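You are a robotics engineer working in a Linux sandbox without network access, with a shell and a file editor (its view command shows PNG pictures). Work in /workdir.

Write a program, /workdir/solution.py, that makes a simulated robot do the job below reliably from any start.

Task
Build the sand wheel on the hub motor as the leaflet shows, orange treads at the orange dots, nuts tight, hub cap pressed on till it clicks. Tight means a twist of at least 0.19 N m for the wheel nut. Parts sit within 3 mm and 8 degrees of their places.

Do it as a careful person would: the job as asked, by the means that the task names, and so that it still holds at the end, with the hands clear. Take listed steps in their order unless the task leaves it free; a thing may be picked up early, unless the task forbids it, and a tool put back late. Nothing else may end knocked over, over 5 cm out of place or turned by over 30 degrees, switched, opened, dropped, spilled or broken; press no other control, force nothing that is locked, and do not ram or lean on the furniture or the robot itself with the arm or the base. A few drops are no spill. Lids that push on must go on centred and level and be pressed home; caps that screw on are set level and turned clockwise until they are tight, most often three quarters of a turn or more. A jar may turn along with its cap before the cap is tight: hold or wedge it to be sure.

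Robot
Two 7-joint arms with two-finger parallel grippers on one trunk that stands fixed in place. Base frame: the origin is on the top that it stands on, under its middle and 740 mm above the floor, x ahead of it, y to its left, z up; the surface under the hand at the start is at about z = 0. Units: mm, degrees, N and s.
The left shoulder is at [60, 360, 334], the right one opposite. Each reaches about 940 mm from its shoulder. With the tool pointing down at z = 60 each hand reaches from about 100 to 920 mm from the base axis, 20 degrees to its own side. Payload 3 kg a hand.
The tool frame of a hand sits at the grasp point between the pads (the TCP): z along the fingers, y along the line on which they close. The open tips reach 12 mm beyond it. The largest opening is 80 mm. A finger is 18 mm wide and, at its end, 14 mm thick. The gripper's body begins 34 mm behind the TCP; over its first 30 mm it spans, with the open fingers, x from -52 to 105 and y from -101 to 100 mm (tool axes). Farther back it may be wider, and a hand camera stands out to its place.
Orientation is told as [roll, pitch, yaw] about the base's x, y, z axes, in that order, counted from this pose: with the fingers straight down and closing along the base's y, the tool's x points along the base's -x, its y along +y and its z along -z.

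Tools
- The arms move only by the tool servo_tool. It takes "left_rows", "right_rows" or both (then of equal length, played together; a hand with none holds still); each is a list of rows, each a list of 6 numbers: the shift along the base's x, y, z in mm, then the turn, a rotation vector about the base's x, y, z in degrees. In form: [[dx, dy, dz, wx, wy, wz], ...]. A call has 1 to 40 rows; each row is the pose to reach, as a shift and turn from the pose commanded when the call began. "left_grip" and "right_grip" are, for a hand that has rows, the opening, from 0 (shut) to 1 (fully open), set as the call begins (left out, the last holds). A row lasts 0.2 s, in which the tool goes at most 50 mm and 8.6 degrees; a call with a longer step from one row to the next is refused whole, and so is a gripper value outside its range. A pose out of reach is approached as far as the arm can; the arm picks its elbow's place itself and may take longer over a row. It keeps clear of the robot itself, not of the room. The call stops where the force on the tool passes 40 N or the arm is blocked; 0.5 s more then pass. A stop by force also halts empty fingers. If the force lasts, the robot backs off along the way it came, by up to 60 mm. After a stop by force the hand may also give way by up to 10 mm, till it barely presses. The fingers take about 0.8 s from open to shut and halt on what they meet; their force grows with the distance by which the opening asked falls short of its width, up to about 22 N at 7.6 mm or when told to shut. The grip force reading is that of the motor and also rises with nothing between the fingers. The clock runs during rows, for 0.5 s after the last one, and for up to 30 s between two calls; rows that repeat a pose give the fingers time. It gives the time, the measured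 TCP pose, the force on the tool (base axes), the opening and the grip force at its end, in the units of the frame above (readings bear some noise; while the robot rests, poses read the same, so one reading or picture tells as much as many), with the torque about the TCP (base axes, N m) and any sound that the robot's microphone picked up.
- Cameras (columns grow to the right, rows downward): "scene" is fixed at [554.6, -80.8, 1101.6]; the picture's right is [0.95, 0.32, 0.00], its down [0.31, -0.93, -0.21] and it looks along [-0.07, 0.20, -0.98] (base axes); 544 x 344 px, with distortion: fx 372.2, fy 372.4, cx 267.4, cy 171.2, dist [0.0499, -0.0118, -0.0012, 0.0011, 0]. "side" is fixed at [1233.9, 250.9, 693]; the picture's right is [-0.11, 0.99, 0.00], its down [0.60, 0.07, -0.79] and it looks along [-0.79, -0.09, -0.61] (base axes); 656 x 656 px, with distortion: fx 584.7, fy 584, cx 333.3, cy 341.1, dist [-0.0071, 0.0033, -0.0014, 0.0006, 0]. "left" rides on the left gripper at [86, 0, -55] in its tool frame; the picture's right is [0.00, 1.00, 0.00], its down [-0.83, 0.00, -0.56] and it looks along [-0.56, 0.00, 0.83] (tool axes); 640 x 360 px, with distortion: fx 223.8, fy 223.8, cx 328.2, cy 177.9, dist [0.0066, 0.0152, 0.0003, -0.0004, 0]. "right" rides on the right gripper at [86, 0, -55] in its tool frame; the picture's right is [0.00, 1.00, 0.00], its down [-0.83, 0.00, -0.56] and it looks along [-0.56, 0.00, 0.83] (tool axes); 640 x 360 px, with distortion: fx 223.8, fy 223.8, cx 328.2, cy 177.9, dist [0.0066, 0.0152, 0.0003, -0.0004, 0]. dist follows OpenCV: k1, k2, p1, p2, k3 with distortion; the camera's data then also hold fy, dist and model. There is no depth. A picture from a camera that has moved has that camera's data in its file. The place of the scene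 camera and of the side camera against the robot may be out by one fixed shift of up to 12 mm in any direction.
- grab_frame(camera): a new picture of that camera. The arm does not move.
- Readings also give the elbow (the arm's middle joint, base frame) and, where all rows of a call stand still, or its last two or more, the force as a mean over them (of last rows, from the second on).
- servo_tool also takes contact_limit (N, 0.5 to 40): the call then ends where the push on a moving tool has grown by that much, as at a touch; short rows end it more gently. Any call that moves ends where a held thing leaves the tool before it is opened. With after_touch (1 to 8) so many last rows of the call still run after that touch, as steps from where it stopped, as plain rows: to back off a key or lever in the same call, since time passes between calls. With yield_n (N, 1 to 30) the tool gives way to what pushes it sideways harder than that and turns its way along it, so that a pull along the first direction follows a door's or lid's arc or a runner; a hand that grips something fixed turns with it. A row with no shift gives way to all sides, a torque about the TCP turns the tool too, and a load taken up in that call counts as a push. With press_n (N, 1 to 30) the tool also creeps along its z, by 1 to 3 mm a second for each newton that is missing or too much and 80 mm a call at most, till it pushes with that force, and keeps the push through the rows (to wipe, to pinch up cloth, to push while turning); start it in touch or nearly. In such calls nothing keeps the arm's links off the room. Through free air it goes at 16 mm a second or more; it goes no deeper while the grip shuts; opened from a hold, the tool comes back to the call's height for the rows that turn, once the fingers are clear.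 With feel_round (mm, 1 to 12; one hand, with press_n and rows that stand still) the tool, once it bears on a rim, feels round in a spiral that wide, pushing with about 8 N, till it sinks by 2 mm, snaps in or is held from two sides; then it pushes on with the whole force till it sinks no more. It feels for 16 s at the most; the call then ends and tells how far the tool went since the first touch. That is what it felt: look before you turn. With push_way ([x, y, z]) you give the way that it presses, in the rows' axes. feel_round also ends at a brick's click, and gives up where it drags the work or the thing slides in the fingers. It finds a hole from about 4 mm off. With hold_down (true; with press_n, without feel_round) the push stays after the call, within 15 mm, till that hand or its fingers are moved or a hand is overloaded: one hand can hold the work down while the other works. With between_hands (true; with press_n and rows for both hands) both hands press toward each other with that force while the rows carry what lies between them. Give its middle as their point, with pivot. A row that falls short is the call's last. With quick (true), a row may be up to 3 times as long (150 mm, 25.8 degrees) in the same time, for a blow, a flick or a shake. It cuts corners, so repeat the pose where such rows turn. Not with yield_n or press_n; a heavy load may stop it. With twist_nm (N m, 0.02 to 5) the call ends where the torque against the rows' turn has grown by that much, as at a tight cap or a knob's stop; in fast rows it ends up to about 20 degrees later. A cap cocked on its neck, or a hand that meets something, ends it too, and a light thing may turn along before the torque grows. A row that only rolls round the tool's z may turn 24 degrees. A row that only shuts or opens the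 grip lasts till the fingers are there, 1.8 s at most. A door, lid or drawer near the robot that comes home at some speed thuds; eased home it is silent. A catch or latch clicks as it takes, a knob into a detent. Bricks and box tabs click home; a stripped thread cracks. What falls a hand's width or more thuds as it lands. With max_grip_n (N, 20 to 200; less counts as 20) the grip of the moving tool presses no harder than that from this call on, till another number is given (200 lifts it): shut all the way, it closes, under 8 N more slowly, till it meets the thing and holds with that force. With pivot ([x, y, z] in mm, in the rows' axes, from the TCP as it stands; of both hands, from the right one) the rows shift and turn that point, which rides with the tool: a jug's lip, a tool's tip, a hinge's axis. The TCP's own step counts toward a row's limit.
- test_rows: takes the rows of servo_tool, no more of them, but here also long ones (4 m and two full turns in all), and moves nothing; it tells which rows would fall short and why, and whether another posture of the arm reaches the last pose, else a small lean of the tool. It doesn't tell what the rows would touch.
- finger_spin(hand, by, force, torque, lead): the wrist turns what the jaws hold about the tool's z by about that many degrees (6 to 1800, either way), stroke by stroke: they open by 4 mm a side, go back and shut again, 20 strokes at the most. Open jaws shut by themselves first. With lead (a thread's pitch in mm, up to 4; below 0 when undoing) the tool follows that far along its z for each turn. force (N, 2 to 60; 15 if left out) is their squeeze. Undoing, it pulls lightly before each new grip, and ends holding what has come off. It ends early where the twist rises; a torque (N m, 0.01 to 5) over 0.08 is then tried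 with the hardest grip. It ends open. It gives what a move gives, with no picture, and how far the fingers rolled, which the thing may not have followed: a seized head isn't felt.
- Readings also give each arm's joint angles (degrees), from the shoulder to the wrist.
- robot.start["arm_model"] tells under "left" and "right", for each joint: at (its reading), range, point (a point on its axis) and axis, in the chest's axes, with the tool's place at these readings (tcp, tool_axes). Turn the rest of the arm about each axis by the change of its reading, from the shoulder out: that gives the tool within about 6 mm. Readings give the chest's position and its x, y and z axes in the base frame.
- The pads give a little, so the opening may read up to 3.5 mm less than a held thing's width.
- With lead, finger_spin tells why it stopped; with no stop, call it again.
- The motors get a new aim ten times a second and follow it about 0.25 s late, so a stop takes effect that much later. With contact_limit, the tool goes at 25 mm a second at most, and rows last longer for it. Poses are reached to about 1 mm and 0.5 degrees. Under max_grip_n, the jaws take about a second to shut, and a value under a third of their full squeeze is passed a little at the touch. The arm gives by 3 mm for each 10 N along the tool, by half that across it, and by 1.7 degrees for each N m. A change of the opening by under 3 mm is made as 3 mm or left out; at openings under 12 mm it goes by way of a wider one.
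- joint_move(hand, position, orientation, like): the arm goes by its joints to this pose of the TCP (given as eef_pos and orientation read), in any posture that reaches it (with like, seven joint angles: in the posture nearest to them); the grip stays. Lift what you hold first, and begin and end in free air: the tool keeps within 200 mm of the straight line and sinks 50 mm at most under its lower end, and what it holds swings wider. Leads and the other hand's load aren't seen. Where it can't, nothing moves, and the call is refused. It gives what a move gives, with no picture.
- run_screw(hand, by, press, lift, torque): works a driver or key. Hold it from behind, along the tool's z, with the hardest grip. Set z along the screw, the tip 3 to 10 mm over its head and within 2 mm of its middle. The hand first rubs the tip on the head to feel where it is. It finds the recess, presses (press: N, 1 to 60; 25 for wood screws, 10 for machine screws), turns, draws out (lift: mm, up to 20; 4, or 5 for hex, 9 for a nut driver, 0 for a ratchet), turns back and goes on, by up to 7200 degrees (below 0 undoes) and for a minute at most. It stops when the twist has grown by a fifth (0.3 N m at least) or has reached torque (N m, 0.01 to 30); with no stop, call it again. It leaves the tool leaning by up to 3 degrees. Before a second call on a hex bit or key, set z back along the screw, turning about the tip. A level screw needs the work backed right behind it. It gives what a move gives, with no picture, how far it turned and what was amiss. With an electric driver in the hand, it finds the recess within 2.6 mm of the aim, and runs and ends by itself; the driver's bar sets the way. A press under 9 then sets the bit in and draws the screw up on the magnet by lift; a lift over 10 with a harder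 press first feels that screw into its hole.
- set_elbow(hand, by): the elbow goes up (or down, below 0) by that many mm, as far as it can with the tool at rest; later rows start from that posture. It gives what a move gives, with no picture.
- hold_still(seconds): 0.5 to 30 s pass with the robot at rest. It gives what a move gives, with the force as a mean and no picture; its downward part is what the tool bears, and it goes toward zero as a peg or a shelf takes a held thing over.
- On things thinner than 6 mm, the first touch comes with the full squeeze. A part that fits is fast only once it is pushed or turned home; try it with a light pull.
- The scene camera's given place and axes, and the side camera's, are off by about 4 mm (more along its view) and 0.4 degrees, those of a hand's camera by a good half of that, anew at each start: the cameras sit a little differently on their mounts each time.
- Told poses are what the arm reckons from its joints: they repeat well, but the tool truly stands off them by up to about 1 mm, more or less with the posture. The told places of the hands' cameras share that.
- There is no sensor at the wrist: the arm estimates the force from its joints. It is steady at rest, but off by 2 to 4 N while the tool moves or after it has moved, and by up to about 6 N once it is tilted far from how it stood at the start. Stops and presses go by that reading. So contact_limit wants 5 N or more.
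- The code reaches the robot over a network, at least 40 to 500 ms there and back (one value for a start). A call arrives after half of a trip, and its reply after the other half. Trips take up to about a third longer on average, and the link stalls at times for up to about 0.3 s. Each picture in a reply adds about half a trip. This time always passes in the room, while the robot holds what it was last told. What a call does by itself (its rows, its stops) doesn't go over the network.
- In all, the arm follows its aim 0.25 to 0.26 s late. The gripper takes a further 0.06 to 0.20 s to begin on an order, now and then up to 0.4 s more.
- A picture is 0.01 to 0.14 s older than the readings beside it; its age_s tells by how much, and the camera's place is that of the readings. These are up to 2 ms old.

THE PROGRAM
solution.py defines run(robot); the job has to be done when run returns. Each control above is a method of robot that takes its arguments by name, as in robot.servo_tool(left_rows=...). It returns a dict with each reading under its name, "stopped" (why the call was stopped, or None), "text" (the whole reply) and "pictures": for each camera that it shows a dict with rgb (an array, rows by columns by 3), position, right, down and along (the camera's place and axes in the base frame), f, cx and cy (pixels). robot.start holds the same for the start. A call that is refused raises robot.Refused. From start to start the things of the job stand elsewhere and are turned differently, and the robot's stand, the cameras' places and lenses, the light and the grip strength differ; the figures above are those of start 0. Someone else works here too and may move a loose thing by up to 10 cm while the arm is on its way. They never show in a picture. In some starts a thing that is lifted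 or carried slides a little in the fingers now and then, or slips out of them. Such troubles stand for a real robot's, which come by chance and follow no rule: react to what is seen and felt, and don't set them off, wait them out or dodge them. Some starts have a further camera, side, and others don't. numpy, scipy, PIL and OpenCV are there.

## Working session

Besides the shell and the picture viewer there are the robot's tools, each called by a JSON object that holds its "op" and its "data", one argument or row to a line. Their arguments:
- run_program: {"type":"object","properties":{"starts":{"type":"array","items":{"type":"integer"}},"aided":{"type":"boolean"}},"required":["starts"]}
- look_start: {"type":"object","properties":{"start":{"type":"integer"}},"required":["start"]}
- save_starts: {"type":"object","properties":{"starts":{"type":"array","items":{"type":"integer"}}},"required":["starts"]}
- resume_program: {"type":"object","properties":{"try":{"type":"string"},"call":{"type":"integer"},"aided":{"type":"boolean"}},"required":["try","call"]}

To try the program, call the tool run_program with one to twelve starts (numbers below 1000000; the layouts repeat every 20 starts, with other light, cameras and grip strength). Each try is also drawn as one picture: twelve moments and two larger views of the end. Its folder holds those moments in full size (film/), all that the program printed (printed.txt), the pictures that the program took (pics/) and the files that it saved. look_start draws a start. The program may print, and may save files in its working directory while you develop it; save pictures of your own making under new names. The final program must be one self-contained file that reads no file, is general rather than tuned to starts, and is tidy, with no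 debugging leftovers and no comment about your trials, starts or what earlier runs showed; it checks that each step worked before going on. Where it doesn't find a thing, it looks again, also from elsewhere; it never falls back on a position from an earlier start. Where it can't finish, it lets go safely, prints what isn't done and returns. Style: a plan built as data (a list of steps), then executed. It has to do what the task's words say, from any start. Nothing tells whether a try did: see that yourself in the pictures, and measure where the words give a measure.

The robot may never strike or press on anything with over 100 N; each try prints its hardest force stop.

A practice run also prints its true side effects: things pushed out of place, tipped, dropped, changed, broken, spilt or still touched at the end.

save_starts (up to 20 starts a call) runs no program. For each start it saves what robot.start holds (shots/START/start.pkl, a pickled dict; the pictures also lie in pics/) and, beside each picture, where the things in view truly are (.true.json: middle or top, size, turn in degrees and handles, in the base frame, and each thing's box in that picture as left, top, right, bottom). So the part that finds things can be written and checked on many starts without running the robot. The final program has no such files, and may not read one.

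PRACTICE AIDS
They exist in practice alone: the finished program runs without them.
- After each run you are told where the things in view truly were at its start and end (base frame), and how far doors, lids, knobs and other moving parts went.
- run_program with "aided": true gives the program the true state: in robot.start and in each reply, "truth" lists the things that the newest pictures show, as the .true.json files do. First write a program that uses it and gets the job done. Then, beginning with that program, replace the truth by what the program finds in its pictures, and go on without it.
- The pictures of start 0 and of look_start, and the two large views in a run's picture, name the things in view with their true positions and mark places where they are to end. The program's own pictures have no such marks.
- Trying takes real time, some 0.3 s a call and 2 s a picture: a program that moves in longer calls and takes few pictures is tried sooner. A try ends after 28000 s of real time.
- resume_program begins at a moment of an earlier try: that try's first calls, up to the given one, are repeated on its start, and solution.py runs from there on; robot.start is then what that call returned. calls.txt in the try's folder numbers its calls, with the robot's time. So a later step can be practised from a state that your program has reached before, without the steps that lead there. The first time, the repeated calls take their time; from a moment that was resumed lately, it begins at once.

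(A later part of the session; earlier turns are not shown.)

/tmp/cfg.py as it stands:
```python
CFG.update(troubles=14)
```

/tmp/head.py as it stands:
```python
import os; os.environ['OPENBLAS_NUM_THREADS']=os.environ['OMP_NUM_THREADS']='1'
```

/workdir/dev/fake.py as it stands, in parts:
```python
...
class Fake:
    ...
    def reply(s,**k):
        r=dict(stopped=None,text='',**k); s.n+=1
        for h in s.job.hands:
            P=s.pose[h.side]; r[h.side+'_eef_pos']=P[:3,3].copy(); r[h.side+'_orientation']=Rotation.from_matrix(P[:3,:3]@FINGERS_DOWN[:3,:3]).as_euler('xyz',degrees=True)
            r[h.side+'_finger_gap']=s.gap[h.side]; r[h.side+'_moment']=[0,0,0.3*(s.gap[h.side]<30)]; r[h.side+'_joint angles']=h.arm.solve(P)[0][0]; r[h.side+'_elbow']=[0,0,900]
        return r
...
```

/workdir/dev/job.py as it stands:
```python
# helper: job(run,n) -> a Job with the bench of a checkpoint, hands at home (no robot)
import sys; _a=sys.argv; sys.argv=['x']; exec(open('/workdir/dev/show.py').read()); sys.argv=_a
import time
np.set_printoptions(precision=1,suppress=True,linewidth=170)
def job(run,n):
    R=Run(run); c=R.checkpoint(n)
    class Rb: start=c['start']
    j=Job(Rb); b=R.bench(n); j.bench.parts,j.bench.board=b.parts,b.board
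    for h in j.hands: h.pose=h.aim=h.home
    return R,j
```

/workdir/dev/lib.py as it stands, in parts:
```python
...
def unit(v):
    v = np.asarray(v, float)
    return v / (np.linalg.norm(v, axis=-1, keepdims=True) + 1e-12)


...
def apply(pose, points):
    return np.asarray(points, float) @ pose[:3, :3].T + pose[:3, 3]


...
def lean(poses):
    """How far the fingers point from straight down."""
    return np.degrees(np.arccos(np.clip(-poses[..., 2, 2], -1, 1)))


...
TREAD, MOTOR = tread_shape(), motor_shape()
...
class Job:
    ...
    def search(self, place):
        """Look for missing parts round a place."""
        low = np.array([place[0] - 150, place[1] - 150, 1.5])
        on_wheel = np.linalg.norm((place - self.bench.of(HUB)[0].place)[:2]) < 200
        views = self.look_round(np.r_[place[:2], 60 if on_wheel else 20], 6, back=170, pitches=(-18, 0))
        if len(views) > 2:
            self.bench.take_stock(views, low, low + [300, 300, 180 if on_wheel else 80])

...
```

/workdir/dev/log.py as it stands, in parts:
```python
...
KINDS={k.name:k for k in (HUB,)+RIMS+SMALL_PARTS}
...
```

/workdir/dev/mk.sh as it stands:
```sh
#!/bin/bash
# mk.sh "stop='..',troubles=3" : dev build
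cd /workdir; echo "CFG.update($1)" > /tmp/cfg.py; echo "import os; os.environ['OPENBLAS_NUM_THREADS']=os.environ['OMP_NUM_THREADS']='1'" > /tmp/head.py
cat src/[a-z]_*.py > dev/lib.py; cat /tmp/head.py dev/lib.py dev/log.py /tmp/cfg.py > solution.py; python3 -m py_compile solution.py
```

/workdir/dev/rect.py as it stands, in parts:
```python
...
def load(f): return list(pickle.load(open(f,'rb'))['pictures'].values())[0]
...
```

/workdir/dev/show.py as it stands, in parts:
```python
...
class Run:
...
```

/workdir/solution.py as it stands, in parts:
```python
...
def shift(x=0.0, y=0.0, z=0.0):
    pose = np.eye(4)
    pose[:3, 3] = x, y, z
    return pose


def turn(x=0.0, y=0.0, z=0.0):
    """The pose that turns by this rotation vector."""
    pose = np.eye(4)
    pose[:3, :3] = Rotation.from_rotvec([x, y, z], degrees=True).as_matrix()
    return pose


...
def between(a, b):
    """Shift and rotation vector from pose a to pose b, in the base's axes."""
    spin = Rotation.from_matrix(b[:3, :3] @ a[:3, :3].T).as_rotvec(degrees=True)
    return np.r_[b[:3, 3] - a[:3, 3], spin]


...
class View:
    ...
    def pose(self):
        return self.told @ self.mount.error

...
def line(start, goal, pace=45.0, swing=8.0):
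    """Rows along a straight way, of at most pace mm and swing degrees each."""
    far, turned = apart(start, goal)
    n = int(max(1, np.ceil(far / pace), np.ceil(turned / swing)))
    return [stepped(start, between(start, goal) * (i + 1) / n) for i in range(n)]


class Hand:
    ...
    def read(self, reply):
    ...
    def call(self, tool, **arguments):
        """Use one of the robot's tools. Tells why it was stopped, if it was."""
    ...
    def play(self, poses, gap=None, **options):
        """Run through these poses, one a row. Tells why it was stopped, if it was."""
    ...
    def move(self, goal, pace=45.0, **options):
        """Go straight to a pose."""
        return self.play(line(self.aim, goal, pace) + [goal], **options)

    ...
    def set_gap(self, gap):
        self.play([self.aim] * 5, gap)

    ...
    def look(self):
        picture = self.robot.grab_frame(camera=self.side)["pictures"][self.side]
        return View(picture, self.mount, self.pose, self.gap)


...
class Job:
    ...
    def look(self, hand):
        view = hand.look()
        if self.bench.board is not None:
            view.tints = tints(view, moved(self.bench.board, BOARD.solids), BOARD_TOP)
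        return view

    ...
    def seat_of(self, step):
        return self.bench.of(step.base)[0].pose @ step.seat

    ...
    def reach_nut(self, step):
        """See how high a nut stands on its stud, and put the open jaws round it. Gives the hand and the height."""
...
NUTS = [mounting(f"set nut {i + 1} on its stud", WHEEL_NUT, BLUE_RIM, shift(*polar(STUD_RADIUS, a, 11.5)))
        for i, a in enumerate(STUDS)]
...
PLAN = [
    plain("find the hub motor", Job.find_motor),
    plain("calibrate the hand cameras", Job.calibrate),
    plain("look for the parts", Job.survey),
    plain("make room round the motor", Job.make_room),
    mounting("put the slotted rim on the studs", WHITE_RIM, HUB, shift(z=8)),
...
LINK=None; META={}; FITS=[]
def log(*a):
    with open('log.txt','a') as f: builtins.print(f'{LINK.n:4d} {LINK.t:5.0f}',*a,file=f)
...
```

```bash
cd /workdir; grep -n "tighten nut 1" runs/031_start83/log.txt | head -2; cat > dev/t9.py <<'E'

def yaw_(hand,seat):
    hand.look(); T=[t for t in LINK.last if t['name']=='wheel nut']
    t=min(T,key=lambda t:np.linalg.norm(seat-t['centre'])); return t['yaw']
def exp(self,step):
    seat=self.seat_of(step)[:3,3]
    hand,hh=self.reach_nut(step); start=hand.aim; F=lambda:hand.reply[hand.side+'_ft_force'][2]
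    log('yaw',yaw_(hand,seat),hand.side,hh,start[:3,3])
    def stroke(step,total,gap=0,base=None,**o):
        base=start if base is None else base
        hand.set_gap(gap); m0=hand.twist; g=hand.reply[hand.side+'_finger_force']
        stop=hand.play([base@turn(z=a) for a in np.arange(step,total+step/2,step)],**o); m1=hand.twist; a=between(base,hand.pose)[5]
        hand.set_gap(38); m2=hand.twist; hand.move(base)
        return f'[{"STOP " if stop else ""}{a:.0f}: {m0:.2f} {m1:.2f} {m2:.2f} ={m1-m2:.2f}]'
    hand.set_gap(0); log('force',hand.reply[hand.side+'_finger_force'],hand.gap); hand.set_gap(38)
    for i in range(4): log('plain',stroke(4,24),yaw_(hand,seat))
    for tw in (0.12,0.19,0.25,0.32):
        log('twist',tw,'grip',*[stroke(2,24,twist_nm=tw) for i in range(3)])
        log('twist',tw,'free',*[stroke(2,24,34,twist_nm=tw) for i in range(3)])
    log('yaw',yaw_(hand,seat))
    for st,tot in ((1,8),(8,24),(8.5,8.5)): log('speed',st,*[stroke(st,tot) for i in range(4)],yaw_(hand,seat))
    for d in (1,-1,1,-1):
        b=shift(z=0 if d>0 else 3)@start; hand.move(b); hand.set_gap(0); f0=F(); out=[]
        for k in (1,2,3):
            hand.play([shift(z=d*(k-0.5))@b,shift(z=d*k)@b]); out.append((F(),round(between(b,hand.pose)[2],1)))
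        hand.set_gap(38); log('pull',d,f0,out,F()); hand.move(start)
    deep=shift(z=-2.5)@start; hand.move(deep)
    log('deep',*[stroke(4,24,base=deep) for i in range(5)],yaw_(hand,seat)); hand.move(start)
    y0=yaw_(hand,seat)
    for i in range(3):
        log('undo',stroke(-4,-24),yaw_(hand,seat))
    for i in range(10): log('redo',stroke(4,12),yaw_(hand,seat))
    for tq in (0.19,0.25,0.3,0.4):
        hand.call('finger_spin',hand=hand.side,by=90,force=60,torque=tq,lead=1.0); log('spin',tq,'yaw',yaw_(hand,seat))
        hand.set_gap(38); hand.move(start)
    raise Halt
for st in PLAN:
    if st.words.startswith('tighten nut 1'): st.action=lambda job,_:exp(job,NUTS[0])
E
cat > dev/mkck.py <<'E'
# mkck.py RUN n : checkpoint at or before call n -> dev/ck.pkl
import pickle,sys
d=pickle.load(open(f'/workdir/runs/{sys.argv[1]}/dbg.pkl','rb'))['ck']; k=max(k for k in d if k<=int(sys.argv[2])); open('/workdir/dev/ck.pkl','wb').write(d[k]); print('call',k)
E
python3 dev/mkck.py 031_start83 670; bash dev/mk.sh "resume='/workdir/dev/ck.pkl'"; cat dev/t9.py >> solution.py
```

```text
265: 660  1902 tighten nut 1 [cpu 166 real 4438]
270: 747  2071 tighten nut 1 [cpu 167 real 4937]
call 660
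```

{"op": "resume_program", "data": {
  "try": "031_start83",
  "call": 660,
  "aided": true
}}

```text
start 83: the program ran to its end; ended at 2474 s after 310 calls; force stops 0; side effects: none; picture: runs/032_start83/film.png
truly, at the start (base frame, mm): slotted rim middle [712.0, -38.0, 25.0], turned -160.0 degrees; orange tread middle [687.0, 89.0, 41.0], turned 90.0 degrees; black tread middle [770.0, 89.0, 41.0], turned 90.0 degrees; black tread middle [556.0, 39.0, 40.0], turned -177.0 degrees; orange tread middle [599.0, 212.0, 29.0], turned 114.0 degrees; black tread middle [866.0, 189.0, 15.0], turned 99.0 degrees; black tread middle [655.0, 225.0, 14.0], turned -124.0 degrees; orange tread middle [213.0, 89.0, 41.0], turned 90.0 degrees; black tread middle [322.0, 43.0, 40.0], turned 19.0 degrees; black tread middle [130.0, 89.0, 41.0], turned 90.0 degrees; outer rim middle [188.0, -38.0, 23.0], turned 165.0 degrees; wheel nut middle [302.0, 181.0, 23.0], turned -135.0 degrees; wheel nut middle [277.0, 128.0, 23.0], turned 157.0 degrees; wheel nut middle [218.0, 252.0, 12.0], turned 61.0 degrees; hub cap middle [138.0, 247.0, 12.0], turned -103.0 degrees; wheel leaflet middle [432.0, -275.0, 133.0], turned 172.0 degrees
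truly, at the end (base frame, mm): slotted rim middle [449.0, 11.0, 71.0], turned -61.0 degrees; orange tread middle [450.0, 84.0, 86.0], turned 89.0 degrees; black tread middle [473.0, -60.0, 86.0], turned -70.0 degrees; black tread middle [423.0, -58.0, 86.0], turned -111.0 degrees; orange tread middle [385.0, -25.0, 86.0], turned -151.0 degrees; black tread middle [403.0, 68.0, 86.0], turned 129.0 degrees; black tread middle [377.0, 25.0, 86.0], turned 170.0 degrees; orange tread middle [513.0, -27.0, 86.0], turned -31.0 degrees; black tread middle [498.0, 66.0, 86.0], turned 50.0 degrees; black tread middle [523.0, 22.0, 86.0], turned 9.0 degrees; outer rim middle [449.0, 11.0, 121.0], turned 60.0 degrees; wheel nut middle [487.0, -12.0, 133.0], turned 145.0 degrees; wheel nut middle [449.0, 54.0, 133.0], turned 45.0 degrees; wheel nut middle [411.0, -12.0, 133.0], turned 21.0 degrees; hub cap middle [138.0, 247.0, 12.0], turned -103.0 degrees; hub motor middle [449.0, 10.0, 71.0], turned 180.0 degrees
done 22/28 troubles 0 cpu 6 real 1423 MB 120
```

```bash
cd /workdir; grep -v "STOP servo" runs/032_start83/log.txt | cut -c1-200
```

```text
 660     0 tighten nut 1 [cpu 3 real 0]
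 663  1904    see r  wheel nut 0.49 n1 d[-0.8  0.8  0.1  0.2 -0.2 -0.1] terr [ 0.2 -1.   1.9] tilt 2/0
 667  1908 yaw 154.0 right 2.6972435583575702 [487.4 -11.2 149.9]
 668  1910 force 24.7 24.4
 674  1920 plain [-24: -0.13 0.01 -0.10 =0.11] 150.0
 679  1928 plain [-24: 0.14 0.04 -0.04 =0.08] 150.0
 684  1937 plain [-24: -0.01 0.08 0.01 =0.07] 149.0
 689  1945 plain [-24: -0.11 0.10 -0.04 =0.14] 149.0
 701  1965 twist 0.12 grip [STOP -1: -0.17 -0.25 -0.07 =-0.18] [STOP -0: 0.00 -0.20 -0.02 =-0.18] [STOP -1: -0.02 -0.27 -0.06 =-0.21]
 713  1989 twist 0.12 free [-24: -0.02 -0.07 -0.10 =0.03] [STOP -6: -0.11 -0.03 -0.02 =-0.01] [-24: 0.07 -0.05 -0.04 =-0.01]
 725  2009 twist 0.19 grip [STOP -8: -0.07 -0.16 -0.02 =-0.14] [STOP -1: -0.01 -0.19 -0.13 =-0.06] [STOP -1: -0.15 -0.16 0.01 =-0.17]
 737  2035 twist 0.19 free [-24: -0.04 -0.04 -0.05 =0.01] [-24: 0.01 0.09 0.11 =-0.02] [-24: 0.03 0.08 0.08 =0.00]
 749  2059 twist 0.25 grip [-23: -0.03 -0.02 -0.05 =0.03] [STOP -8: -0.10 -0.14 -0.01 =-0.13] [STOP -2: -0.08 -0.24 -0.06 =-0.18]
 761  2086 twist 0.25 free [-24: -0.06 -0.07 -0.07 =0.00] [-24: -0.05 -0.02 -0.04 =0.02] [-24: 0.09 -0.09 -0.09 =0.00]
 773  2115 twist 0.32 grip [-23: 0.08 0.06 -0.05 =0.11] [STOP -13: -0.04 -0.10 0.05 =-0.15] [-23: 0.04 0.07 -0.10 =0.17]
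 785  2142 twist 0.32 free [-24: -0.04 0.07 0.04 =0.03] [-24: 0.03 -0.11 -0.11 =0.00] [-24: -0.11 0.00 0.01 =-0.01]
 786  2142 yaw 148.0
 803  2173 speed 1 [-7: -0.12 0.14 0.06 =0.08] [-7: 0.15 0.12 0.01 =0.11] [-7: -0.14 0.14 -0.01 =0.15] [-7: 0.03 0.04 -0.10 =0.14] 147.0
 820  2202 speed 8 [-24: -0.01 0.19 0.09 =0.10] [-24: 0.10 -0.04 -0.09 =0.05] [-24: -0.23 0.21 0.05 =0.16] [-23: -0.02 0.06 0.00 =0.06] 146.0
 837  2228 speed 8.5 [-8: -0.05 0.05 -0.07 =0.12] [-8: -0.06 -0.06 -0.08 =0.02] [-8: -0.01 0.12 0.00 =0.12] [-8: 0.00 -0.06 -0.06 =0.00] 146.0
 843  2238 pull 1 -2.0 [(-2.1, np.float64(-0.4)), (-5.6, np.float64(-0.3)), (-11.6, np.float64(-0.2))] -1.8
 850  2249 pull -1 -1.1 [(1.5, np.float64(0.0)), (3.3, np.float64(0.0)), (9.7, np.float64(-0.1))] -1.2
 857  2260 pull 1 -0.9 [(-3.8, np.float64(-0.5)), (-6.9, np.float64(-0.5)), (-13.6, np.float64(0.1))] -0.7
 864  2271 pull -1 -1.1 [(1.4, np.float64(-0.1)), (4.0, np.float64(-0.1)), (6.0, np.float64(-0.1))] -1.3
 887  2313 deep [-24: -0.04 -0.10 -0.15 =0.05] [-24: 0.07 0.23 0.06 =0.17] [-24: -0.09 0.26 0.12 =0.14] [-24: 0.09 0.14 0.01 =0.13] [-24: -0.05 0.09 -0.05 =0.14] 145.0
 894  2322 undo [24: 0.05 -0.02 0.04 =-0.06] 155.0
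 899  2331 undo [24: -0.10 0.02 -0.01 =0.03] 179.0
 904  2339 undo [24: -0.16 -0.02 0.00 =-0.02] -157.0
 909  2346 redo [-12: 0.05 0.00 0.03 =-0.03] -169.0
 914  2354 redo [-12: -0.06 -0.02 -0.03 =0.01] 179.0
 919  2361 redo [-12: 0.12 0.08 0.09 =-0.01] 167.0
 924  2368 redo [-12: 0.04 -0.07 -0.07 =0.00] 157.0
 929  2375 redo [-12: -0.06 0.14 -0.02 =0.16] 151.0
 934  2383 redo [-12: 0.01 0.05 -0.10 =0.15] 150.0
 939  2390 redo [-12: 0.08 0.13 -0.08 =0.21] 150.0
 944  2397 redo [-12: 0.03 0.14 -0.07 =0.21] 150.0
 949  2404 redo [-12: -0.03 0.12 0.02 =0.10] 150.0
 954  2411 redo [-12: -0.07 0.08 -0.07 =0.15] 149.0
 955  2425    STOP finger_spin the twist at the wrist rose to the torque asked for
 955  2425    finger_spin 2.0 the twist at the wrist rose to the torque asked for
 956  2425 spin 0.19 yaw 154.0
 959  2441    STOP finger_spin the twist at the wrist rose to the torque asked for
 959  2441    finger_spin 1.0 the twist at the wrist rose to the torque asked for
 960  2441 spin 0.25 yaw 150.0
 963  2454    finger_spin 90.0 None
 964  2454 spin 0.3 yaw 146.0
 967  2468    finger_spin 90.0 None
 968  2468 spin 0.4 yaw 145.0
```

```bash
cd /workdir; python3 - <<'E'
s=open('dev/t9.py').read()
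a=s.index("    for i in range(4): log('plain'"); b=s.index("    raise Halt")
s=s[:a]+"""    hand.play([hand.aim]*6,0,max_grip_n=200); log('force200',hand.reply[hand.side+'_finger_force'],hand.gap); hand.set_gap(38)
    hand.play([hand.aim]*9,0); hand.call('hold_still',seconds=3); log('force late',hand.reply[hand.side+'_finger_force'],hand.gap); hand.set_gap(38)
    for i in range(3): log('plain',stroke(4,24),yaw_(hand,seat))
    for i in range(6): log('slow',stroke(1,36),yaw_(hand,seat))
    for i in range(3): log('twist .19',stroke(2,24,twist_nm=0.19),yaw_(hand,seat))
    for i in range(14):
        y=yaw_(hand,seat); log('undo',stroke(-4,-24),y)
        if y>160 or y<0: break
"""+s[b:]
open('dev/t9b.py','w').write(s)
E
bash dev/mk.sh "resume='/workdir/dev/ck.pkl'"; cat dev/t9b.py >> solution.py
```

```text
(no output)
```

{"op": "resume_program", "data": {
  "try": "031_start83",
  "call": 660,
  "aided": true
}}

```text
start 83: the program ran to its end; ended at 2082 s after 89 calls; force stops 0; side effects: none; picture: runs/033_start83/film.png
truly, at the start (base frame, mm): slotted rim middle [712.0, -38.0, 25.0], turned -160.0 degrees; orange tread middle [687.0, 89.0, 41.0], turned 90.0 degrees; black tread middle [770.0, 89.0, 41.0], turned 90.0 degrees; black tread middle [556.0, 39.0, 40.0], turned -177.0 degrees; orange tread middle [599.0, 212.0, 29.0], turned 114.0 degrees; black tread middle [866.0, 189.0, 15.0], turned 99.0 degrees; black tread middle [655.0, 225.0, 14.0], turned -124.0 degrees; orange tread middle [213.0, 89.0, 41.0], turned 90.0 degrees; black tread middle [322.0, 43.0, 40.0], turned 19.0 degrees; black tread middle [130.0, 89.0, 41.0], turned 90.0 degrees; outer rim middle [188.0, -38.0, 23.0], turned 165.0 degrees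; wheel nut middle [302.0, 181.0, 23.0], turned -135.0 degrees; wheel nut middle [277.0, 128.0, 23.0], turned 157.0 degrees; wheel nut middle [218.0, 252.0, 12.0], turned 61.0 degrees; hub cap middle [138.0, 247.0, 12.0], turned -103.0 degrees; wheel leaflet middle [432.0, -275.0, 133.0], turned 172.0 degrees
truly, at the end (base frame, mm): slotted rim middle [449.0, 11.0, 71.0], turned -61.0 degrees; orange tread middle [450.0, 85.0, 86.0], turned 89.0 degrees; black tread middle [473.0, -59.0, 86.0], turned -70.0 degrees; black tread middle [423.0, -58.0, 86.0], turned -111.0 degrees; black tread middle [403.0, 68.0, 86.0], turned 130.0 degrees; black tread middle [377.0, 25.0, 86.0], turned 170.0 degrees; orange tread middle [513.0, -27.0, 86.0], turned -31.0 degrees; black tread middle [498.0, 67.0, 86.0], turned 50.0 degrees; black tread middle [523.0, 22.0, 86.0], turned 9.0 degrees; outer rim middle [449.0, 11.0, 121.0], turned 60.0 degrees; wheel nut middle [487.0, -12.0, 133.0], turned -157.0 degrees; wheel nut middle [449.0, 54.0, 133.0], turned 45.0 degrees; wheel nut middle [411.0, -12.0, 133.0], turned 21.0 degrees; hub cap middle [138.0, 247.0, 12.0], turned -103.0 degrees; hub motor middle [449.0, 10.0, 71.0], turned 180.0 degrees; wheel kit board middle [450.0, 30.0, 10.0], turned 180.0 degrees
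done 22/28 troubles 0 cpu 3 real 605 MB 120
```

```bash
cd /workdir; grep -v "STOP servo" runs/033_start83/log.txt | cut -c1-200
```

```text
 660     0 tighten nut 1 [cpu 2 real 0]
 663  1904    see r  wheel nut 0.49 n1 d[-0.8  0.8  0.   0.3 -0.5 -0.1] terr [ 0.3 -0.9  1.8] tilt 2/0
 667  1908 yaw 154.0 right 2.656015118313036 [487.4 -11.2 149.8]
 668  1910 force 24.7 24.4
 670  1915 force200 24.9 24.4
 673  1924    M [0.08, 0.08, -0.09] [-0.06, 0.18, -0.23]
 673  1924 force late 24.9 24.4
 679  1933 plain [-24: -0.16 0.05 -0.03 =0.08] 151.0
 684  1942 plain [-24: -0.12 0.04 -0.04 =0.08] 151.0
 689  1950 plain [-24: -0.08 0.08 -0.03 =0.11] 150.0
 694  1964 slow [-36: -0.02 0.17 -0.11 =0.28] 149.0
 699  1978 slow [-35: -0.04 0.10 -0.09 =0.19] 148.0
 704  1993 slow [-36: -0.09 0.12 0.03 =0.09] 147.0
 709  2008 slow [-36: -0.01 0.20 -0.04 =0.24] 146.0
 714  2022 slow [-36: -0.07 0.16 -0.07 =0.23] 145.0
 719  2037 slow [-36: -0.04 0.11 0.06 =0.05] 144.0
 724  2044 twist .19 [STOP -1: 0.06 -0.08 -0.03 =-0.05] 144.0
 729  2050 twist .19 [STOP -3: 0.01 -0.11 0.00 =-0.11] 144.0
 734  2057 twist .19 [STOP -2: -0.09 -0.28 -0.15 =-0.13] 144.0
 739  2066 undo [24: -0.11 -0.02 0.12 =-0.14] 144.0
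 744  2074 undo [24: 0.04 -0.09 -0.10 =0.01] 155.0
 749  2082 undo [24: -0.18 -0.04 -0.04 =0.00] 179.0
```

```bash
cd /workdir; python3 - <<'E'
s=open('dev/t9.py').read()
a=s.index("    for i in range(4): log('plain'"); b=s.index("    raise Halt")
s=s[:a]+"""    for i in range(4): log('plain',stroke(4,24),yaw_(hand,seat))
    for gap in (18,0):
        top=start.copy(); top[2,3]=seat[2]+11.2+12+4; hand.move(top); hand.set_gap(gap)
        for i in range(4):
            hand.move(shift(z=-7)@top,2,contact_limit=6); b=hand.aim
            hand.play([b]*5+[b@turn(z=a) for a in range(4,25,4)],press_n=30); m1=hand.twist; f=F(); z=hand.pose[2,3]
            hand.move(shift(z=4)@hand.aim); m2=hand.twist; hand.move(top); hand.move(top)
            log('top',gap,f'{m1:.2f} {m2:.2f} ={m1-m2:.2f} F{f} z{z:.1f} gap{hand.gap}',yaw_(hand,seat))
    hand.set_gap(38); hand.move(start)
    for i in range(6):
        y=yaw_(hand,seat); log('undo',stroke(-2,-8),yaw_(hand,seat))
"""+s[b:]
open('dev/t9b.py','w').write(s)
E
bash dev/mk.sh "resume='/workdir/dev/ck.pkl'"; cat dev/t9b.py >> solution.py
```

```text
(no output)
```

{"op": "resume_program", "data": {
  "try": "031_start83",
  "call": 660,
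  "aided": true
}}

```text
start 83: the program ran to its end; ended at 2075 s after 119 calls; force stops 1, the hardest at 43 N; side effects: wheel nut1 is still touched; picture: runs/034_start83/film.png
truly, at the start (base frame, mm): slotted rim middle [712.0, -38.0, 25.0], turned -160.0 degrees; orange tread middle [687.0, 89.0, 41.0], turned 90.0 degrees; black tread middle [770.0, 89.0, 41.0], turned 90.0 degrees; black tread middle [556.0, 39.0, 40.0], turned -177.0 degrees; orange tread middle [599.0, 212.0, 29.0], turned 114.0 degrees; black tread middle [866.0, 189.0, 15.0], turned 99.0 degrees; black tread middle [655.0, 225.0, 14.0], turned -124.0 degrees; orange tread middle [213.0, 89.0, 41.0], turned 90.0 degrees; black tread middle [322.0, 43.0, 40.0], turned 19.0 degrees; black tread middle [130.0, 89.0, 41.0], turned 90.0 degrees; outer rim middle [188.0, -38.0, 23.0], turned 165.0 degrees; wheel nut middle [302.0, 181.0, 23.0], turned -135.0 degrees; wheel nut middle [277.0, 128.0, 23.0], turned 157.0 degrees; wheel nut middle [218.0, 252.0, 12.0], turned 61.0 degrees; hub cap middle [138.0, 247.0, 12.0], turned -103.0 degrees; wheel leaflet middle [432.0, -275.0, 133.0], turned 172.0 degrees
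truly, at the end (base frame, mm): slotted rim middle [449.0, 12.0, 71.0], turned -59.0 degrees; orange tread middle [449.0, 86.0, 86.0], turned 91.0 degrees; black tread middle [475.0, -57.0, 86.0], turned -68.0 degrees; black tread middle [424.0, -58.0, 86.0], turned -109.0 degrees; orange tread middle [386.0, -25.0, 86.0], turned -149.0 degrees; black tread middle [401.0, 69.0, 86.0], turned 131.0 degrees; black tread middle [376.0, 24.0, 86.0], turned 171.0 degrees; orange tread middle [514.0, -24.0, 86.0], turned -30.0 degrees; black tread middle [497.0, 69.0, 86.0], turned 51.0 degrees; black tread middle [522.0, 25.0, 86.0], turned 11.0 degrees; outer rim middle [449.0, 13.0, 121.0], turned 61.0 degrees; wheel nut middle [488.0, -9.0, 133.0], turned 130.0 degrees; wheel nut middle [448.0, 56.0, 133.0], turned 46.0 degrees; wheel nut middle [412.0, -11.0, 133.0], turned 23.0 degrees; hub cap middle [138.0, 247.0, 12.0], turned -103.0 degrees; hub motor middle [449.0, 12.0, 71.0], turned -179.0 degrees
done 22/28 troubles 0 cpu 3 real 714 MB 120
```

```bash
cd /workdir; grep -v "STOP servo" runs/034_start83/log.txt | cut -c1-200
```

```text
 660     0 tighten nut 1 [cpu 1 real 0]
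 663  1904    see r  wheel nut 0.50 n1 d[-0.9  0.9  0.   0.2 -0.2 -0.1] terr [ 0.2 -0.9  1.8] tilt 2/0
 667  1908 yaw 154.0 right 2.6567454302586953 [487.4 -11.2 149.8]
 668  1910 force 24.7 24.4
 674  1920 plain [-24: 0.01 -0.07 -0.09 =0.02] 151.0
 679  1928 plain [-24: 0.12 0.04 -0.04 =0.08] 150.0
 684  1937 plain [-24: -0.05 0.07 0.01 =0.06] 150.0
 689  1945 plain [-24: -0.14 0.08 0.07 =0.01] 150.0
 697  1957 top 18 0.22 0.23 =-0.01 F28.9 z157.4 gap18.5 136.0
 703  1966 top 18 0.13 0.07 =0.06 F29.6 z157.3 gap18.1 136.0
 709  1974 top 18 0.08 0.08 =0.00 F28.3 z157.3 gap18.1 136.0
 715  1982 top 18 -0.02 0.01 =-0.03 F28.2 z157.1 gap18.1 136.0
 723  1994 top 0 -0.02 0.07 =-0.09 F1.5 z157.4 gap0.0 134.0
 729  2002 top 0 0.30 0.19 =0.11 F30.3 z157.5 gap0.0 131.0
 735  2011 top 0 0.15 0.11 =0.04 F30.4 z157.5 gap0.0 130.0
 741  2020 top 0 0.25 0.15 =0.10 F32.2 z157.7 gap0.0 128.0
 749  2032 undo [8: -0.04 -0.13 0.10 =-0.23] 130.0
 755  2040 undo [8: -0.08 -0.23 -0.06 =-0.17] 130.0
 761  2049 undo [8: -0.16 -0.21 -0.01 =-0.20] 130.0
 767  2057 undo [8: -0.15 -0.22 -0.07 =-0.15] 130.0
 773  2066 undo [8: -0.07 0.01 0.07 =-0.06] 130.0
 779  2074 undo [8: -0.18 -0.14 -0.11 =-0.03] 130.0
```

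```bash
cd /workdir; python3 - <<'E'
s=open('dev/t9.py').read()
a=s.index("    for i in range(4): log('plain'"); b=s.index("    raise Halt")
s=s[:a]+"""    for i in range(5): stroke(-8,-24)
    log('undone',yaw_(hand,seat))
    top=start.copy(); top[2,3]=seat[2]+11.2+12+4; hand.move(top); hand.set_gap(18)
    def tp(**o):
        hand.move(shift(z=-7)@top,2,contact_limit=6)
        s0=hand.play([hand.aim]*4,press_n=28); m0=hand.twist; f0=F(); b=hand.aim
        s1=hand.play(line(b,b@turn(z=20),swing=2),press_n=28,**o); m1=hand.twist; f=F(); a=between(b,hand.pose)[5]
        hand.move(shift(z=4)@hand.aim); m2=hand.twist; hand.move(top); hand.move(top)
        log('top',o,bool(s0),(s1 or '')[:70],f'{a:.0f}: {m0:.2f} {m1:.2f} {m2:.2f} F{f0} {f}',yaw_(hand,seat),[t['centre'] for t in LINK.last if t['name']=='outer rim'])
    for i in range(9): tp(twist_nm=0.22)
    for i in range(2): tp()
    for tw in (0.22,0.22,0.3,0.3,0.4,0.4): tp(twist_nm=tw)
"""+s[b:]
open('dev/t9b.py','w').write(s)
E
bash dev/mk.sh "resume='/workdir/dev/ck.pkl'"; cat dev/t9b.py >> solution.py
```

```text
(no output)
```

{"op": "resume_program", "data": {
  "try": "031_start83",
  "call": 660,
  "aided": true
}}

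```text
start 83: the program ran to its end; ended at 2127 s after 151 calls; force stops 0; side effects: wheel nut1 is still touched; picture: runs/035_start83/film.png
truly, at the start (base frame, mm): slotted rim middle [712.0, -38.0, 25.0], turned -160.0 degrees; orange tread middle [687.0, 89.0, 41.0], turned 90.0 degrees; black tread middle [770.0, 89.0, 41.0], turned 90.0 degrees; black tread middle [556.0, 39.0, 40.0], turned -177.0 degrees; orange tread middle [599.0, 212.0, 29.0], turned 114.0 degrees; black tread middle [866.0, 189.0, 15.0], turned 99.0 degrees; black tread middle [655.0, 225.0, 14.0], turned -124.0 degrees; orange tread middle [213.0, 89.0, 41.0], turned 90.0 degrees; black tread middle [322.0, 43.0, 40.0], turned 19.0 degrees; black tread middle [130.0, 89.0, 41.0], turned 90.0 degrees; outer rim middle [188.0, -38.0, 23.0], turned 165.0 degrees; wheel nut middle [302.0, 181.0, 23.0], turned -135.0 degrees; wheel nut middle [277.0, 128.0, 23.0], turned 157.0 degrees; wheel nut middle [218.0, 252.0, 12.0], turned 61.0 degrees; hub cap middle [138.0, 247.0, 12.0], turned -103.0 degrees; wheel leaflet middle [432.0, -275.0, 133.0], turned 172.0 degrees
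truly, at the end (base frame, mm): slotted rim middle [452.0, 12.0, 71.0], turned -60.0 degrees; orange tread middle [452.0, 86.0, 86.0], turned 90.0 degrees; black tread middle [476.0, -58.0, 86.0], turned -69.0 degrees; black tread middle [426.0, -57.0, 86.0], turned -110.0 degrees; orange tread middle [387.0, -24.0, 86.0], turned -150.0 degrees; black tread middle [404.0, 69.0, 86.0], turned 130.0 degrees; black tread middle [379.0, 26.0, 86.0], turned 170.0 degrees; orange tread middle [516.0, -25.0, 86.0], turned -30.0 degrees; black tread middle [500.0, 69.0, 86.0], turned 51.0 degrees; black tread middle [525.0, 25.0, 86.0], turned 10.0 degrees; outer rim middle [451.0, 13.0, 121.0], turned 61.0 degrees; wheel nut middle [490.0, -10.0, 133.0], turned -117.0 degrees; wheel nut middle [451.0, 56.0, 133.0], turned 46.0 degrees; wheel nut middle [414.0, -10.0, 133.0], turned 22.0 degrees; hub cap middle [138.0, 247.0, 12.0], turned -103.0 degrees; hub motor middle [451.0, 12.0, 71.0], turned -180.0 degrees
done 22/28 troubles 0 cpu 3 real 901 MB 120
```

```bash
cd /workdir; grep -v "STOP servo" runs/035_start83/log.txt | cut -c1-220
```

```text
 660     0 tighten nut 1 [cpu 1 real 0]
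 663  1904    see r  wheel nut 0.50 n1 d[-0.9  0.9  0.   0.2 -0.2 -0.1] terr [ 0.2 -0.9  1.8] tilt 2/0
 667  1908 yaw 154.0 right 2.6567454302586953 [487.4 -11.2 149.8]
 668  1910 force 24.7 24.4
 690  1949 undone -86.0
 699  1963 top {'twist_nm': 0.22} False  -20: -0.03 0.09 0.09 F28.6 27.6 -91.0 [[449.0, 11.0, 121.0]]
 706  1973 top {'twist_nm': 0.22} False  -20: 0.09 -0.04 -0.06 F27.6 29.0 -91.0 [[449.0, 11.0, 121.0]]
 713  1984 top {'twist_nm': 0.22} False  -20: -0.08 -0.01 -0.01 F29.1 29.1 -91.0 [[450.0, 11.0, 121.0]]
 720  1994 top {'twist_nm': 0.22} False  -20: 0.06 -0.12 -0.12 F28.7 28.3 -91.0 [[450.0, 12.0, 121.0]]
 727  2005 top {'twist_nm': 0.22} False  -20: -0.10 0.06 0.04 F27.9 27.7 -92.0 [[450.0, 12.0, 121.0]]
 734  2015 top {'twist_nm': 0.22} False  -20: 0.08 -0.11 -0.10 F27.2 27.5 -91.0 [[450.0, 12.0, 121.0]]
 741  2025 top {'twist_nm': 0.22} False  -20: -0.10 0.02 -0.03 F27.1 27.3 -92.0 [[450.0, 12.0, 121.0]]
 748  2036 top {'twist_nm': 0.22} False  -20: -0.02 -0.13 -0.13 F28.9 26.6 -92.0 [[450.0, 12.0, 121.0]]
 755  2046 top {'twist_nm': 0.22} False  -20: -0.06 0.02 -0.02 F27.4 27.8 -92.0 [[450.0, 12.0, 121.0]]
 762  2056 top {} False  -20: -0.02 -0.07 -0.02 F29.7 27.4 -92.0 [[451.0, 12.0, 121.0]]
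 769  2066 top {} False  -20: -0.08 0.05 0.05 F28.5 27.6 -92.0 [[451.0, 12.0, 121.0]]
 776  2075 top {'twist_nm': 0.22} False stopped in row 5 (right hand): the torque grew by the amount asked; th -7: -0.11 0.07 -0.05 F28.1 0.6 -101.0 [[451.0, 12.0, 121.0]]
 783  2086 top {'twist_nm': 0.22} False stopped in row 10 (right hand): the torque grew by the amount asked; t -18: -0.11 0.04 -0.04 F27.8 1.1 -120.0 [[451.0, 12.0, 121.0]]
 790  2096 top {'twist_nm': 0.3} False  -20: 0.13 -0.07 -0.10 F27.1 27.0 -120.0 [[451.0, 12.0, 121.0]]
 797  2106 top {'twist_nm': 0.3} False  -20: -0.01 0.03 0.04 F28.8 28.6 -120.0 [[451.0, 13.0, 121.0]]
 804  2116 top {'twist_nm': 0.4} False  -20: -0.02 -0.08 0.00 F28.9 28.7 -117.0 [[451.0, 13.0, 121.0]]
 811  2126 top {'twist_nm': 0.4} False  -20: -0.05 0.01 0.02 F26.8 29.3 -117.0 [[451.0, 13.0, 121.0]]
```

```bash
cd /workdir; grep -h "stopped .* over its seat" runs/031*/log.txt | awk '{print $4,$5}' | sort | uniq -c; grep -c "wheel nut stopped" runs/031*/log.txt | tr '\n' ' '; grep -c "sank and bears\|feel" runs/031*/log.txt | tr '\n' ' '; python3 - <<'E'
import re,glob,numpy as np
for kind in('wheel nut','hub cap','black tread','orange tread'):
    E=[];P=[]
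    for f in glob.glob('/workdir/runs/031*/log.txt'):
        for l in open(f):
            m=re.search(r'see [lr]([H ]) '+kind+r' (\S+) n\d+ d\[(.*?)\] terr \[(.*?)\]',l)
            if m and float(m[2])>0.3: (E if m[1]=='H' else P).append((np.linalg.norm(np.array(m[4].split(),float)[:2]),float(m[2])))
    for n,X in(('held',E),('free',P)):
        X=np.array(X); print(kind,n,len(X),np.percentile(X[:,0],[50,80,90,97]).round(1),'score',np.percentile(X[:,1],[5,50]).round(2))
E
cat src/c_view.py | sed -n '60,135p'
```

```text
     20 black tread
      1 hub cap
     10 wheel nut
runs/031_start83/log.txt:1 runs/031_start84/log.txt:0 runs/031_start85/log.txt:1 runs/031_start87/log.txt:1 runs/031_start88/log.txt:0 runs/031_start89/log.txt:0 runs/031_start91/log.txt:0 runs/031_start94/log.txt:0 runs/031_start96/log.txt:0 runs/031_start97/log.txt:1 runs/031_start98/log.txt:6 runs/031_start99/log.txt:0 runs/031_start83/log.txt:2 runs/031_start84/log.txt:0 runs/031_start85/log.txt:2 runs/031_start87/log.txt:2 runs/031_start88/log.txt:1 runs/031_start89/log.txt:2 runs/031_start91/log.txt:1 runs/031_start94/log.txt:0 runs/031_start96/log.txt:0 runs/031_start97/log.txt:2 runs/031_start98/log.txt:6 runs/031_start99/log.txt:0 wheel nut held 139 [0.6 1.2 1.9 3.4] score [0.43 0.56]
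wheel nut free 259 [1.  1.3 1.5 1.9] score [0.37 0.45]
hub cap held 60 [0.8 1.3 1.6 1.9] score [0.41 0.53]
hub cap free 53 [0.7 1.4 1.5 1.7] score [0.47 0.56]
black tread held 354 [1.2 1.9 2.2 2.5] score [0.4  0.49]
black tread free 209 [1.3 2.  2.4 2.9] score [0.42 0.53]
orange tread held 122 [0.6 0.8 1.  1.2] score [0.46 0.53]
orange tread free 86 [0.6 0.9 1.1 6.7] score [0.46 0.57]
        local = apply(inv(self.pose), points)
        return local[..., :2] / np.maximum(local[..., 2:], 1.0) * self.f + self.centre

    def outline(self, corners):
        return cv2.convexHull(self.project(corners).round().astype(np.int32))

    def inside(self, uv, border=3):
        return ((uv > border) & (uv < self.size - 1 - border)).all(-1)

    def edge_offsets(self, uv, normals, reach):
        """Along each normal: how many pixels off the likeliest edge is, and how plain it is."""
        steps = np.arange(-np.ceil(reach) - 2, np.ceil(reach) + 2.1, 0.5)
        line = uv[:, None] + steps[:, None] * normals[:, None]
        beside = normals[:, None, ::-1] * [-1.2, 1.2]
        colours = sum(sample(self.rgb, line + k * beside) for k in (-1, 0, 1)) / 3
        change = np.linalg.norm(colours[:, 2:] - colours[:, :-2], axis=2)
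        plain = plainness(change, colours[:, 1:-1].mean(2))
        peak = (change[:, 1:-1] >= change[:, :-2]) & (change[:, 1:-1] > change[:, 2:])
        merit = peak * plain[:, 1:-1] ** 2 * np.exp(-0.5 * (steps[2:-2] / reach) ** 2)
        rows, best = np.arange(len(uv)), merit.argmax(1) + 1
        before, top, after = (change[rows, best + k] for k in (-1, 0, 1))
        fine = np.clip(0.5 * (before - after) / np.minimum(before - 2 * top + after, -1e-6), -1, 1)
        return steps[best + 1] + 0.5 * fine, plain[rows, best] * (merit.max(1) > 0)

    def match(self, shape, pose, reach, screens=()):
        """The shape's visible edge points, their normals in the picture and the edges found."""
        eye = self.eye
        shown = shape.seen(apply(inv(pose), eye))
        points = apply(pose, shape.points[shown])
        uv = self.project(points)
        along = self.project(points + 0.5 * shape.tangents[shown] @ pose[:3, :3].T) - uv
        scale = self.f / np.linalg.norm(points - eye, axis=1)
        keep = self.inside(uv) & (np.linalg.norm(along, axis=1) > 0.12 * scale)
        keep &= ~hidden(self.screens, points, eye) & ~hidden(screens, points, eye)
        normals = unit(along[keep])[:, ::-1] * [-1, 1]
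        if not keep.any():
            return points[keep], normals, np.zeros(0), np.zeros(0)
        return points[keep], normals, *self.edge_offsets(uv[keep], normals, reach)

    def slopes(self, points, normals):
        """Pixels along each normal for each mm that its point moves, in the camera's axes."""
        local = apply(inv(self.pose), points)
        depth = local[:, 2:]
        return local, np.c_[normals, -np.sum(normals * local[:, :2], 1) / depth[:, 0]] * self.f / depth


def fit(shape, pose, views, reaches=(5, 3, 2, 1.5, 1, 1), give=(30, 30), screens=(), mount=None):
    """Shift and turn a shape until its edges lie on those in the views.

    give holds how far (mm, degrees) it is expected to stray, as two numbers or as a covariance.
    With mount, the seat of the views' camera is fitted along with it.
    Returns the pose and the share of its edges that were found there."""
    start = pose
    spread = np.diag(np.repeat(give, 3) ** 2.0) if np.ndim(give) == 1 else give
    stiff = np.linalg.inv(block_diag(spread, np.diag(np.repeat((2.5, 0.3) if mount else (1e-4, 1e-4), 3) ** 2)))
    for reach in reaches:
        slopes, offsets, weights = [], [], []
        for view in views:
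            points, normals, offset, plain = view.match(shape, pose, reach, screens)
            local, own = view.slopes(points, normals)
            pull = own @ view.pose[:3, :3].T
            slopes.append(np.c_[pull, np.radians(np.cross(points - pose[:3, 3], pull)),
                                -own, -np.radians(np.cross(local, own))])
            offsets.append(offset)
            weights.append(plain ** 2)
        slope, offset, weight = (np.concatenate(x) for x in (slopes, offsets, weights))
        strayed = np.r_[between(start, pose), between(np.eye(4), mount.error if mount else np.eye(4))]
        step = np.zeros(12)
        for _ in range(3):
            trust = 0.3 * weight / (1 + ((offset - slope @ step) / (0.5 * reach)) ** 2) / reach ** 2
            step = np.linalg.solve(slope.T * trust @ slope + stiff, slope.T * trust @ offset - stiff @ strayed)
        pose = stepped(pose, step[:6])
        if mount:
            mount.error = stepped(mount.error, step[6:])
    found = np.sqrt(weight) * np.exp(-0.5 * ((offset - slope @ step) / 0.8) ** 2)
    return pose, found.sum() / (len(found) + 10)
```

```bash
cd /workdir; sed -n '1,59p' src/c_view.py; cat > /tmp/t.py <<'E'
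exec(open('/workdir/dev/job.py').read())
cv2.setNumThreads(1)
rows={}
for s in (83,84,85,87,88,89,91,94,96,97,98,99):
    R=Run(f'031_start{s}')
    for n,k,p0,p,sc in R.fits:
        if n<0 or sc<0.3 or n not in R.meta or k not in('black tread','orange tread','wheel nut','hub cap'): continue
        m=R.meta[n]; kind=KINDS[k]; c=apply(p,[3.6,0,-3.85] if kind.shape is TREAD else [0,0,0])
        T=[t for t in m['truth'] if t['name']==k]
        if not T: continue
        t=min(T,key=lambda t:np.linalg.norm(c-t['centre'])); e=c-t['centre']
        if np.linalg.norm(e)>6: continue
        eye=apply(m['tool'],[86,0,-55]); los=unit(c-eye); y=m['tool'][:3,1]; y=unit(y-los*(y@los))
        held=np.linalg.norm(c-m['tool'][:3,3])<32
        rows.setdefault((k,held),[]).append((s,m['side']=='right',e@los,e@y,e@np.cross(y,los)))
for key,X in sorted(rows.items()):
    X=np.array(X,float); print(key,len(X),'mean',X[:,2:].mean(0).round(2),'sd',X[:,2:].std(0).round(2),'by start',[round(float(X[X[:,0]==s,2].mean()),1) for s in sorted(set(X[:,0]))])
E
python3 /tmp/t.py
```

```text
# ---------------------------------------------------------------- pictures

class Mount:
    """What is learnt of a hand's camera."""

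    def __init__(self):
        self.error = np.eye(4)      # how it really sits, from where it is told to be
        self.offset = np.zeros(3)   # the shift that makes this arm agree with the other one
        self.greys = []             # the colours in which it has shown the grey board


def sample(image, uv):
    """The image at these (column, row) places, of any array form."""
    flat = np.asarray(uv, np.float32).reshape(-1, 2)
    padded = np.zeros((len(flat) // 1000 + 1, 1000, 2), np.float32)
    padded.reshape(-1, 2)[:len(flat)] = flat
    values = cv2.remap(image, padded, None, cv2.INTER_LINEAR, borderMode=cv2.BORDER_REPLICATE)
    values = values.reshape(-1, *image.shape[2:])[:len(flat)]
    return values.reshape(uv.shape[:-1] + image.shape[2:]).astype(np.float32)


def plainness(change, level):
    """How plain a change of colour is at this brightness, from 0 to 1."""
    return change / (change + 4 + 0.07 * level)


class View:
    """A picture without distortion, with its camera's pose."""

    def __init__(self, picture, mount, tool, gap):
        self.f, self.centre = picture["f"], np.array([picture["cx"], picture["cy"]])
        lens = np.array([[self.f, 0, picture["cx"]], [0, self.f, picture["cy"]], [0, 0, 1]])
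        real = lens.copy()
        real[1, 1] = picture.get("fy", self.f)
        self.size = np.array(picture["rgb"].shape[1::-1])
        maps = cv2.initUndistortRectifyMap(real, np.array(picture.get("dist", np.zeros(5)), float),
                                           None, lens, tuple(self.size), cv2.CV_32FC1)
        flat = cv2.remap(picture["rgb"], *maps, cv2.INTER_CUBIC, borderMode=cv2.BORDER_REPLICATE)
        self.rgb = cv2.GaussianBlur(flat, (0, 0), 0.6)
        self.told = frame(picture["position"] + mount.offset, picture["along"], picture["down"])
        self.mount, self.tints = mount, None
        self.screens = moved(tool, gripper(round(gap)).solids[:2])
        self.clear = np.ones(self.rgb.shape[:2], np.uint8)
        for block in finger_blocks(gap):
            shade = self.outline(apply(tool, block))
            cv2.fillConvexPoly(self.clear, shade, 0)
            cv2.polylines(self.clear, [shade], True, 0, 12)

    @property
    def pose(self):
        return self.told @ self.mount.error

    @property
    def eye(self):
        return self.pose[:3, 3]

    def project(self, points):
('black tread', np.False_) 209 mean [-1.7  0.   0. ] sd [1.4 0.6 0.5] by start [-2.1, -1.4, -2.4, -1.7, -1.9, -1.9, -1.7, -1.8, -1.1, -2.3, -0.7, -2.0]
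('black tread', np.True_) 354 mean [-1.1 -0.   0.2] sd [1.  0.5 0.6] by start [-1.3, -0.6, -1.4, -1.2, -1.3, -1.2, -0.9, -1.4, -0.5, -1.4, -0.3, -1.2]
('hub cap', np.False_) 53 mean [-1.2  0.  -0.1] sd [0.7 0.5 0.4] by start [-1.3, -1.2, -1.1, -0.9, -0.7, -1.7, -1.9, -0.6, -0.9, -0.9, -1.3]
('hub cap', np.True_) 60 mean [-1.   0.  -0.1] sd [0.6 0.5 0.4] by start [-1.4, -0.7, -0.6, -0.8, -0.8, -1.3, -0.3, -0.9, -0.3, -0.1, -1.4]
('orange tread', np.False_) 83 mean [-0.4 -0.1 -0.1] sd [0.8 0.7 0.5] by start [-1.0, -0.1, 0.0, -0.0, -0.4, -0.9, -0.3, -0.1, -0.6, -0.3, -0.3, -0.3]
('orange tread', np.True_) 122 mean [-0.2 -0.  -0.1] sd [0.6 0.4 0.4] by start [-0.6, -0.3, -0.1, -0.2, -0.2, -0.2, -0.0, -0.3, -0.1, -0.1, 0.2, -0.4]
('wheel nut', np.False_) 257 mean [-1.1 -0.   0.1] sd [1.1 0.4 0.3] by start [-2.1, -0.4, -0.8, -1.6, -1.0, -1.3, -0.8, -1.5, -0.8, -1.0, 0.2, -1.7]
('wheel nut', np.True_) 139 mean [-0.6 -0.1 -0.1] sd [1.3 0.4 0.6] by start [-1.6, 0.5, -0.2, -0.6, -0.0, -0.1, -0.8, -0.6, -0.1, -1.6, -0.6, -1.5]
```

```bash
cd /workdir; cat > /tmp/t.py <<'E'
exec(open('/workdir/dev/job.py').read())
RS=[Run(f'031_start{s}') for s in (83,84,85,87,88,89,91,94,96,97,98,99)]+[Run(os.path.basename(d)) for d in glob.glob('runs/028*') if os.path.exists(d+'/dbg.pkl')]
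def ev(swell,tol,gain):
  out={}
  for R in RS:
    st={}
    for n,k,p0,p,sc in R.fits:
        if n<0 or sc<0.3 or n not in R.meta or k not in('black tread','orange tread','wheel nut','hub cap'): continue
        m=R.meta[n]; kind=KINDS[k]; p=p.copy(); eye=apply(m['tool'],[86,0,-55]); ray=unit(p[:3,3]-eye)
        if k!='orange tread': p[:3,3]+=swell*(p[:3,3]-eye)
        held=np.linalg.norm(p[:3,3]-m['tool'][:3,3])<32
        if not held: st[k]=(p[:3,3]-R_raw if False else p[:3,3]-[q for q in R.fits if q[0]==n and q[4]==sc][0][3][:3,3],None,sc); continue
        raw=[q for q in R.fits if q[0]==n and q[4]==sc][0][3][:3,3]
        if k in st:
            corr,tool,best=st[k]
            if tool is not None: corr=m['tool'][:3,:3]@tool[:3,:3].T@corr
            slid=p[:3,3]-(p0[:3,3]+corr)
            if np.linalg.norm(np.cross(slid,ray))<2.5:
                g=0 if sc<best-tol else gain
                p[:3,3]-=(1-g)*ray*(slid@ray); best=max(best,sc)
            else: best=sc
        else: best=sc
        st[k]=(p[:3,3]-raw,m['tool'],best)
        c=apply(p,[3.6,0,-3.85] if kind.shape is TREAD else [0,0,0]); T=[t for t in m['truth'] if t['name']==k]
        if not T or lean(m['tool'])>35 or np.hypot(c[0]-475,c[1]-10)>125: continue
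        t=min(T,key=lambda t:np.linalg.norm(c-t['centre'])); out.setdefault(k,[]).append(np.linalg.norm((c-t['centre'])[:2]))
  print(swell,tol,gain,*[f'{k[:5]} {np.percentile(v,[50,90,98]).round(1)}' for k,v in sorted(out.items())])
for a in((0,9,1),(0.008,9,1),(0.008,0.05,1),(0.008,9,0.5),(0.008,0.05,0.5),(0.008,0.08,0.4),(0.01,0.05,0.3)): ev(*a)
E
python3 /tmp/t.py
```

```text
0 9 1 black [1.4 2.3 2.9] hub c [0.6 1.1 1.4] orang [0.6 1.2 1.4] wheel [0.6 2.  3.2]
0.008 9 1 black [0.9 1.7 2.2] hub c [0.5 0.8 1.2] orang [0.6 1.2 1.4] wheel [0.8 1.6 2.4]
0.008 0.05 1 black [0.9 1.8 3.1] hub c [0.5 0.8 1.2] orang [0.6 1.1 1.4] wheel [0.8 1.6 3.3]
0.008 9 0.5 black [0.8 1.5 2. ] hub c [0.6 1.1 1.3] orang [0.6 1.1 1.3] wheel [0.8 1.4 1.8]
0.008 0.05 0.5 black [0.9 1.8 3.1] hub c [0.5 1.2 1.3] orang [0.6 1.1 1.4] wheel [0.8 1.7 3.9]
0.008 0.08 0.4 black [0.9 1.7 2.8] hub c [0.6 1.2 1.3] orang [0.6 1.1 1.3] wheel [0.8 1.8 4.1]
0.01 0.05 0.3 black [0.8 1.7 3. ] hub c [0.7 1.5 1.6] orang [0.6 1.2 1.5] wheel [0.9 2.1 4.5]
```

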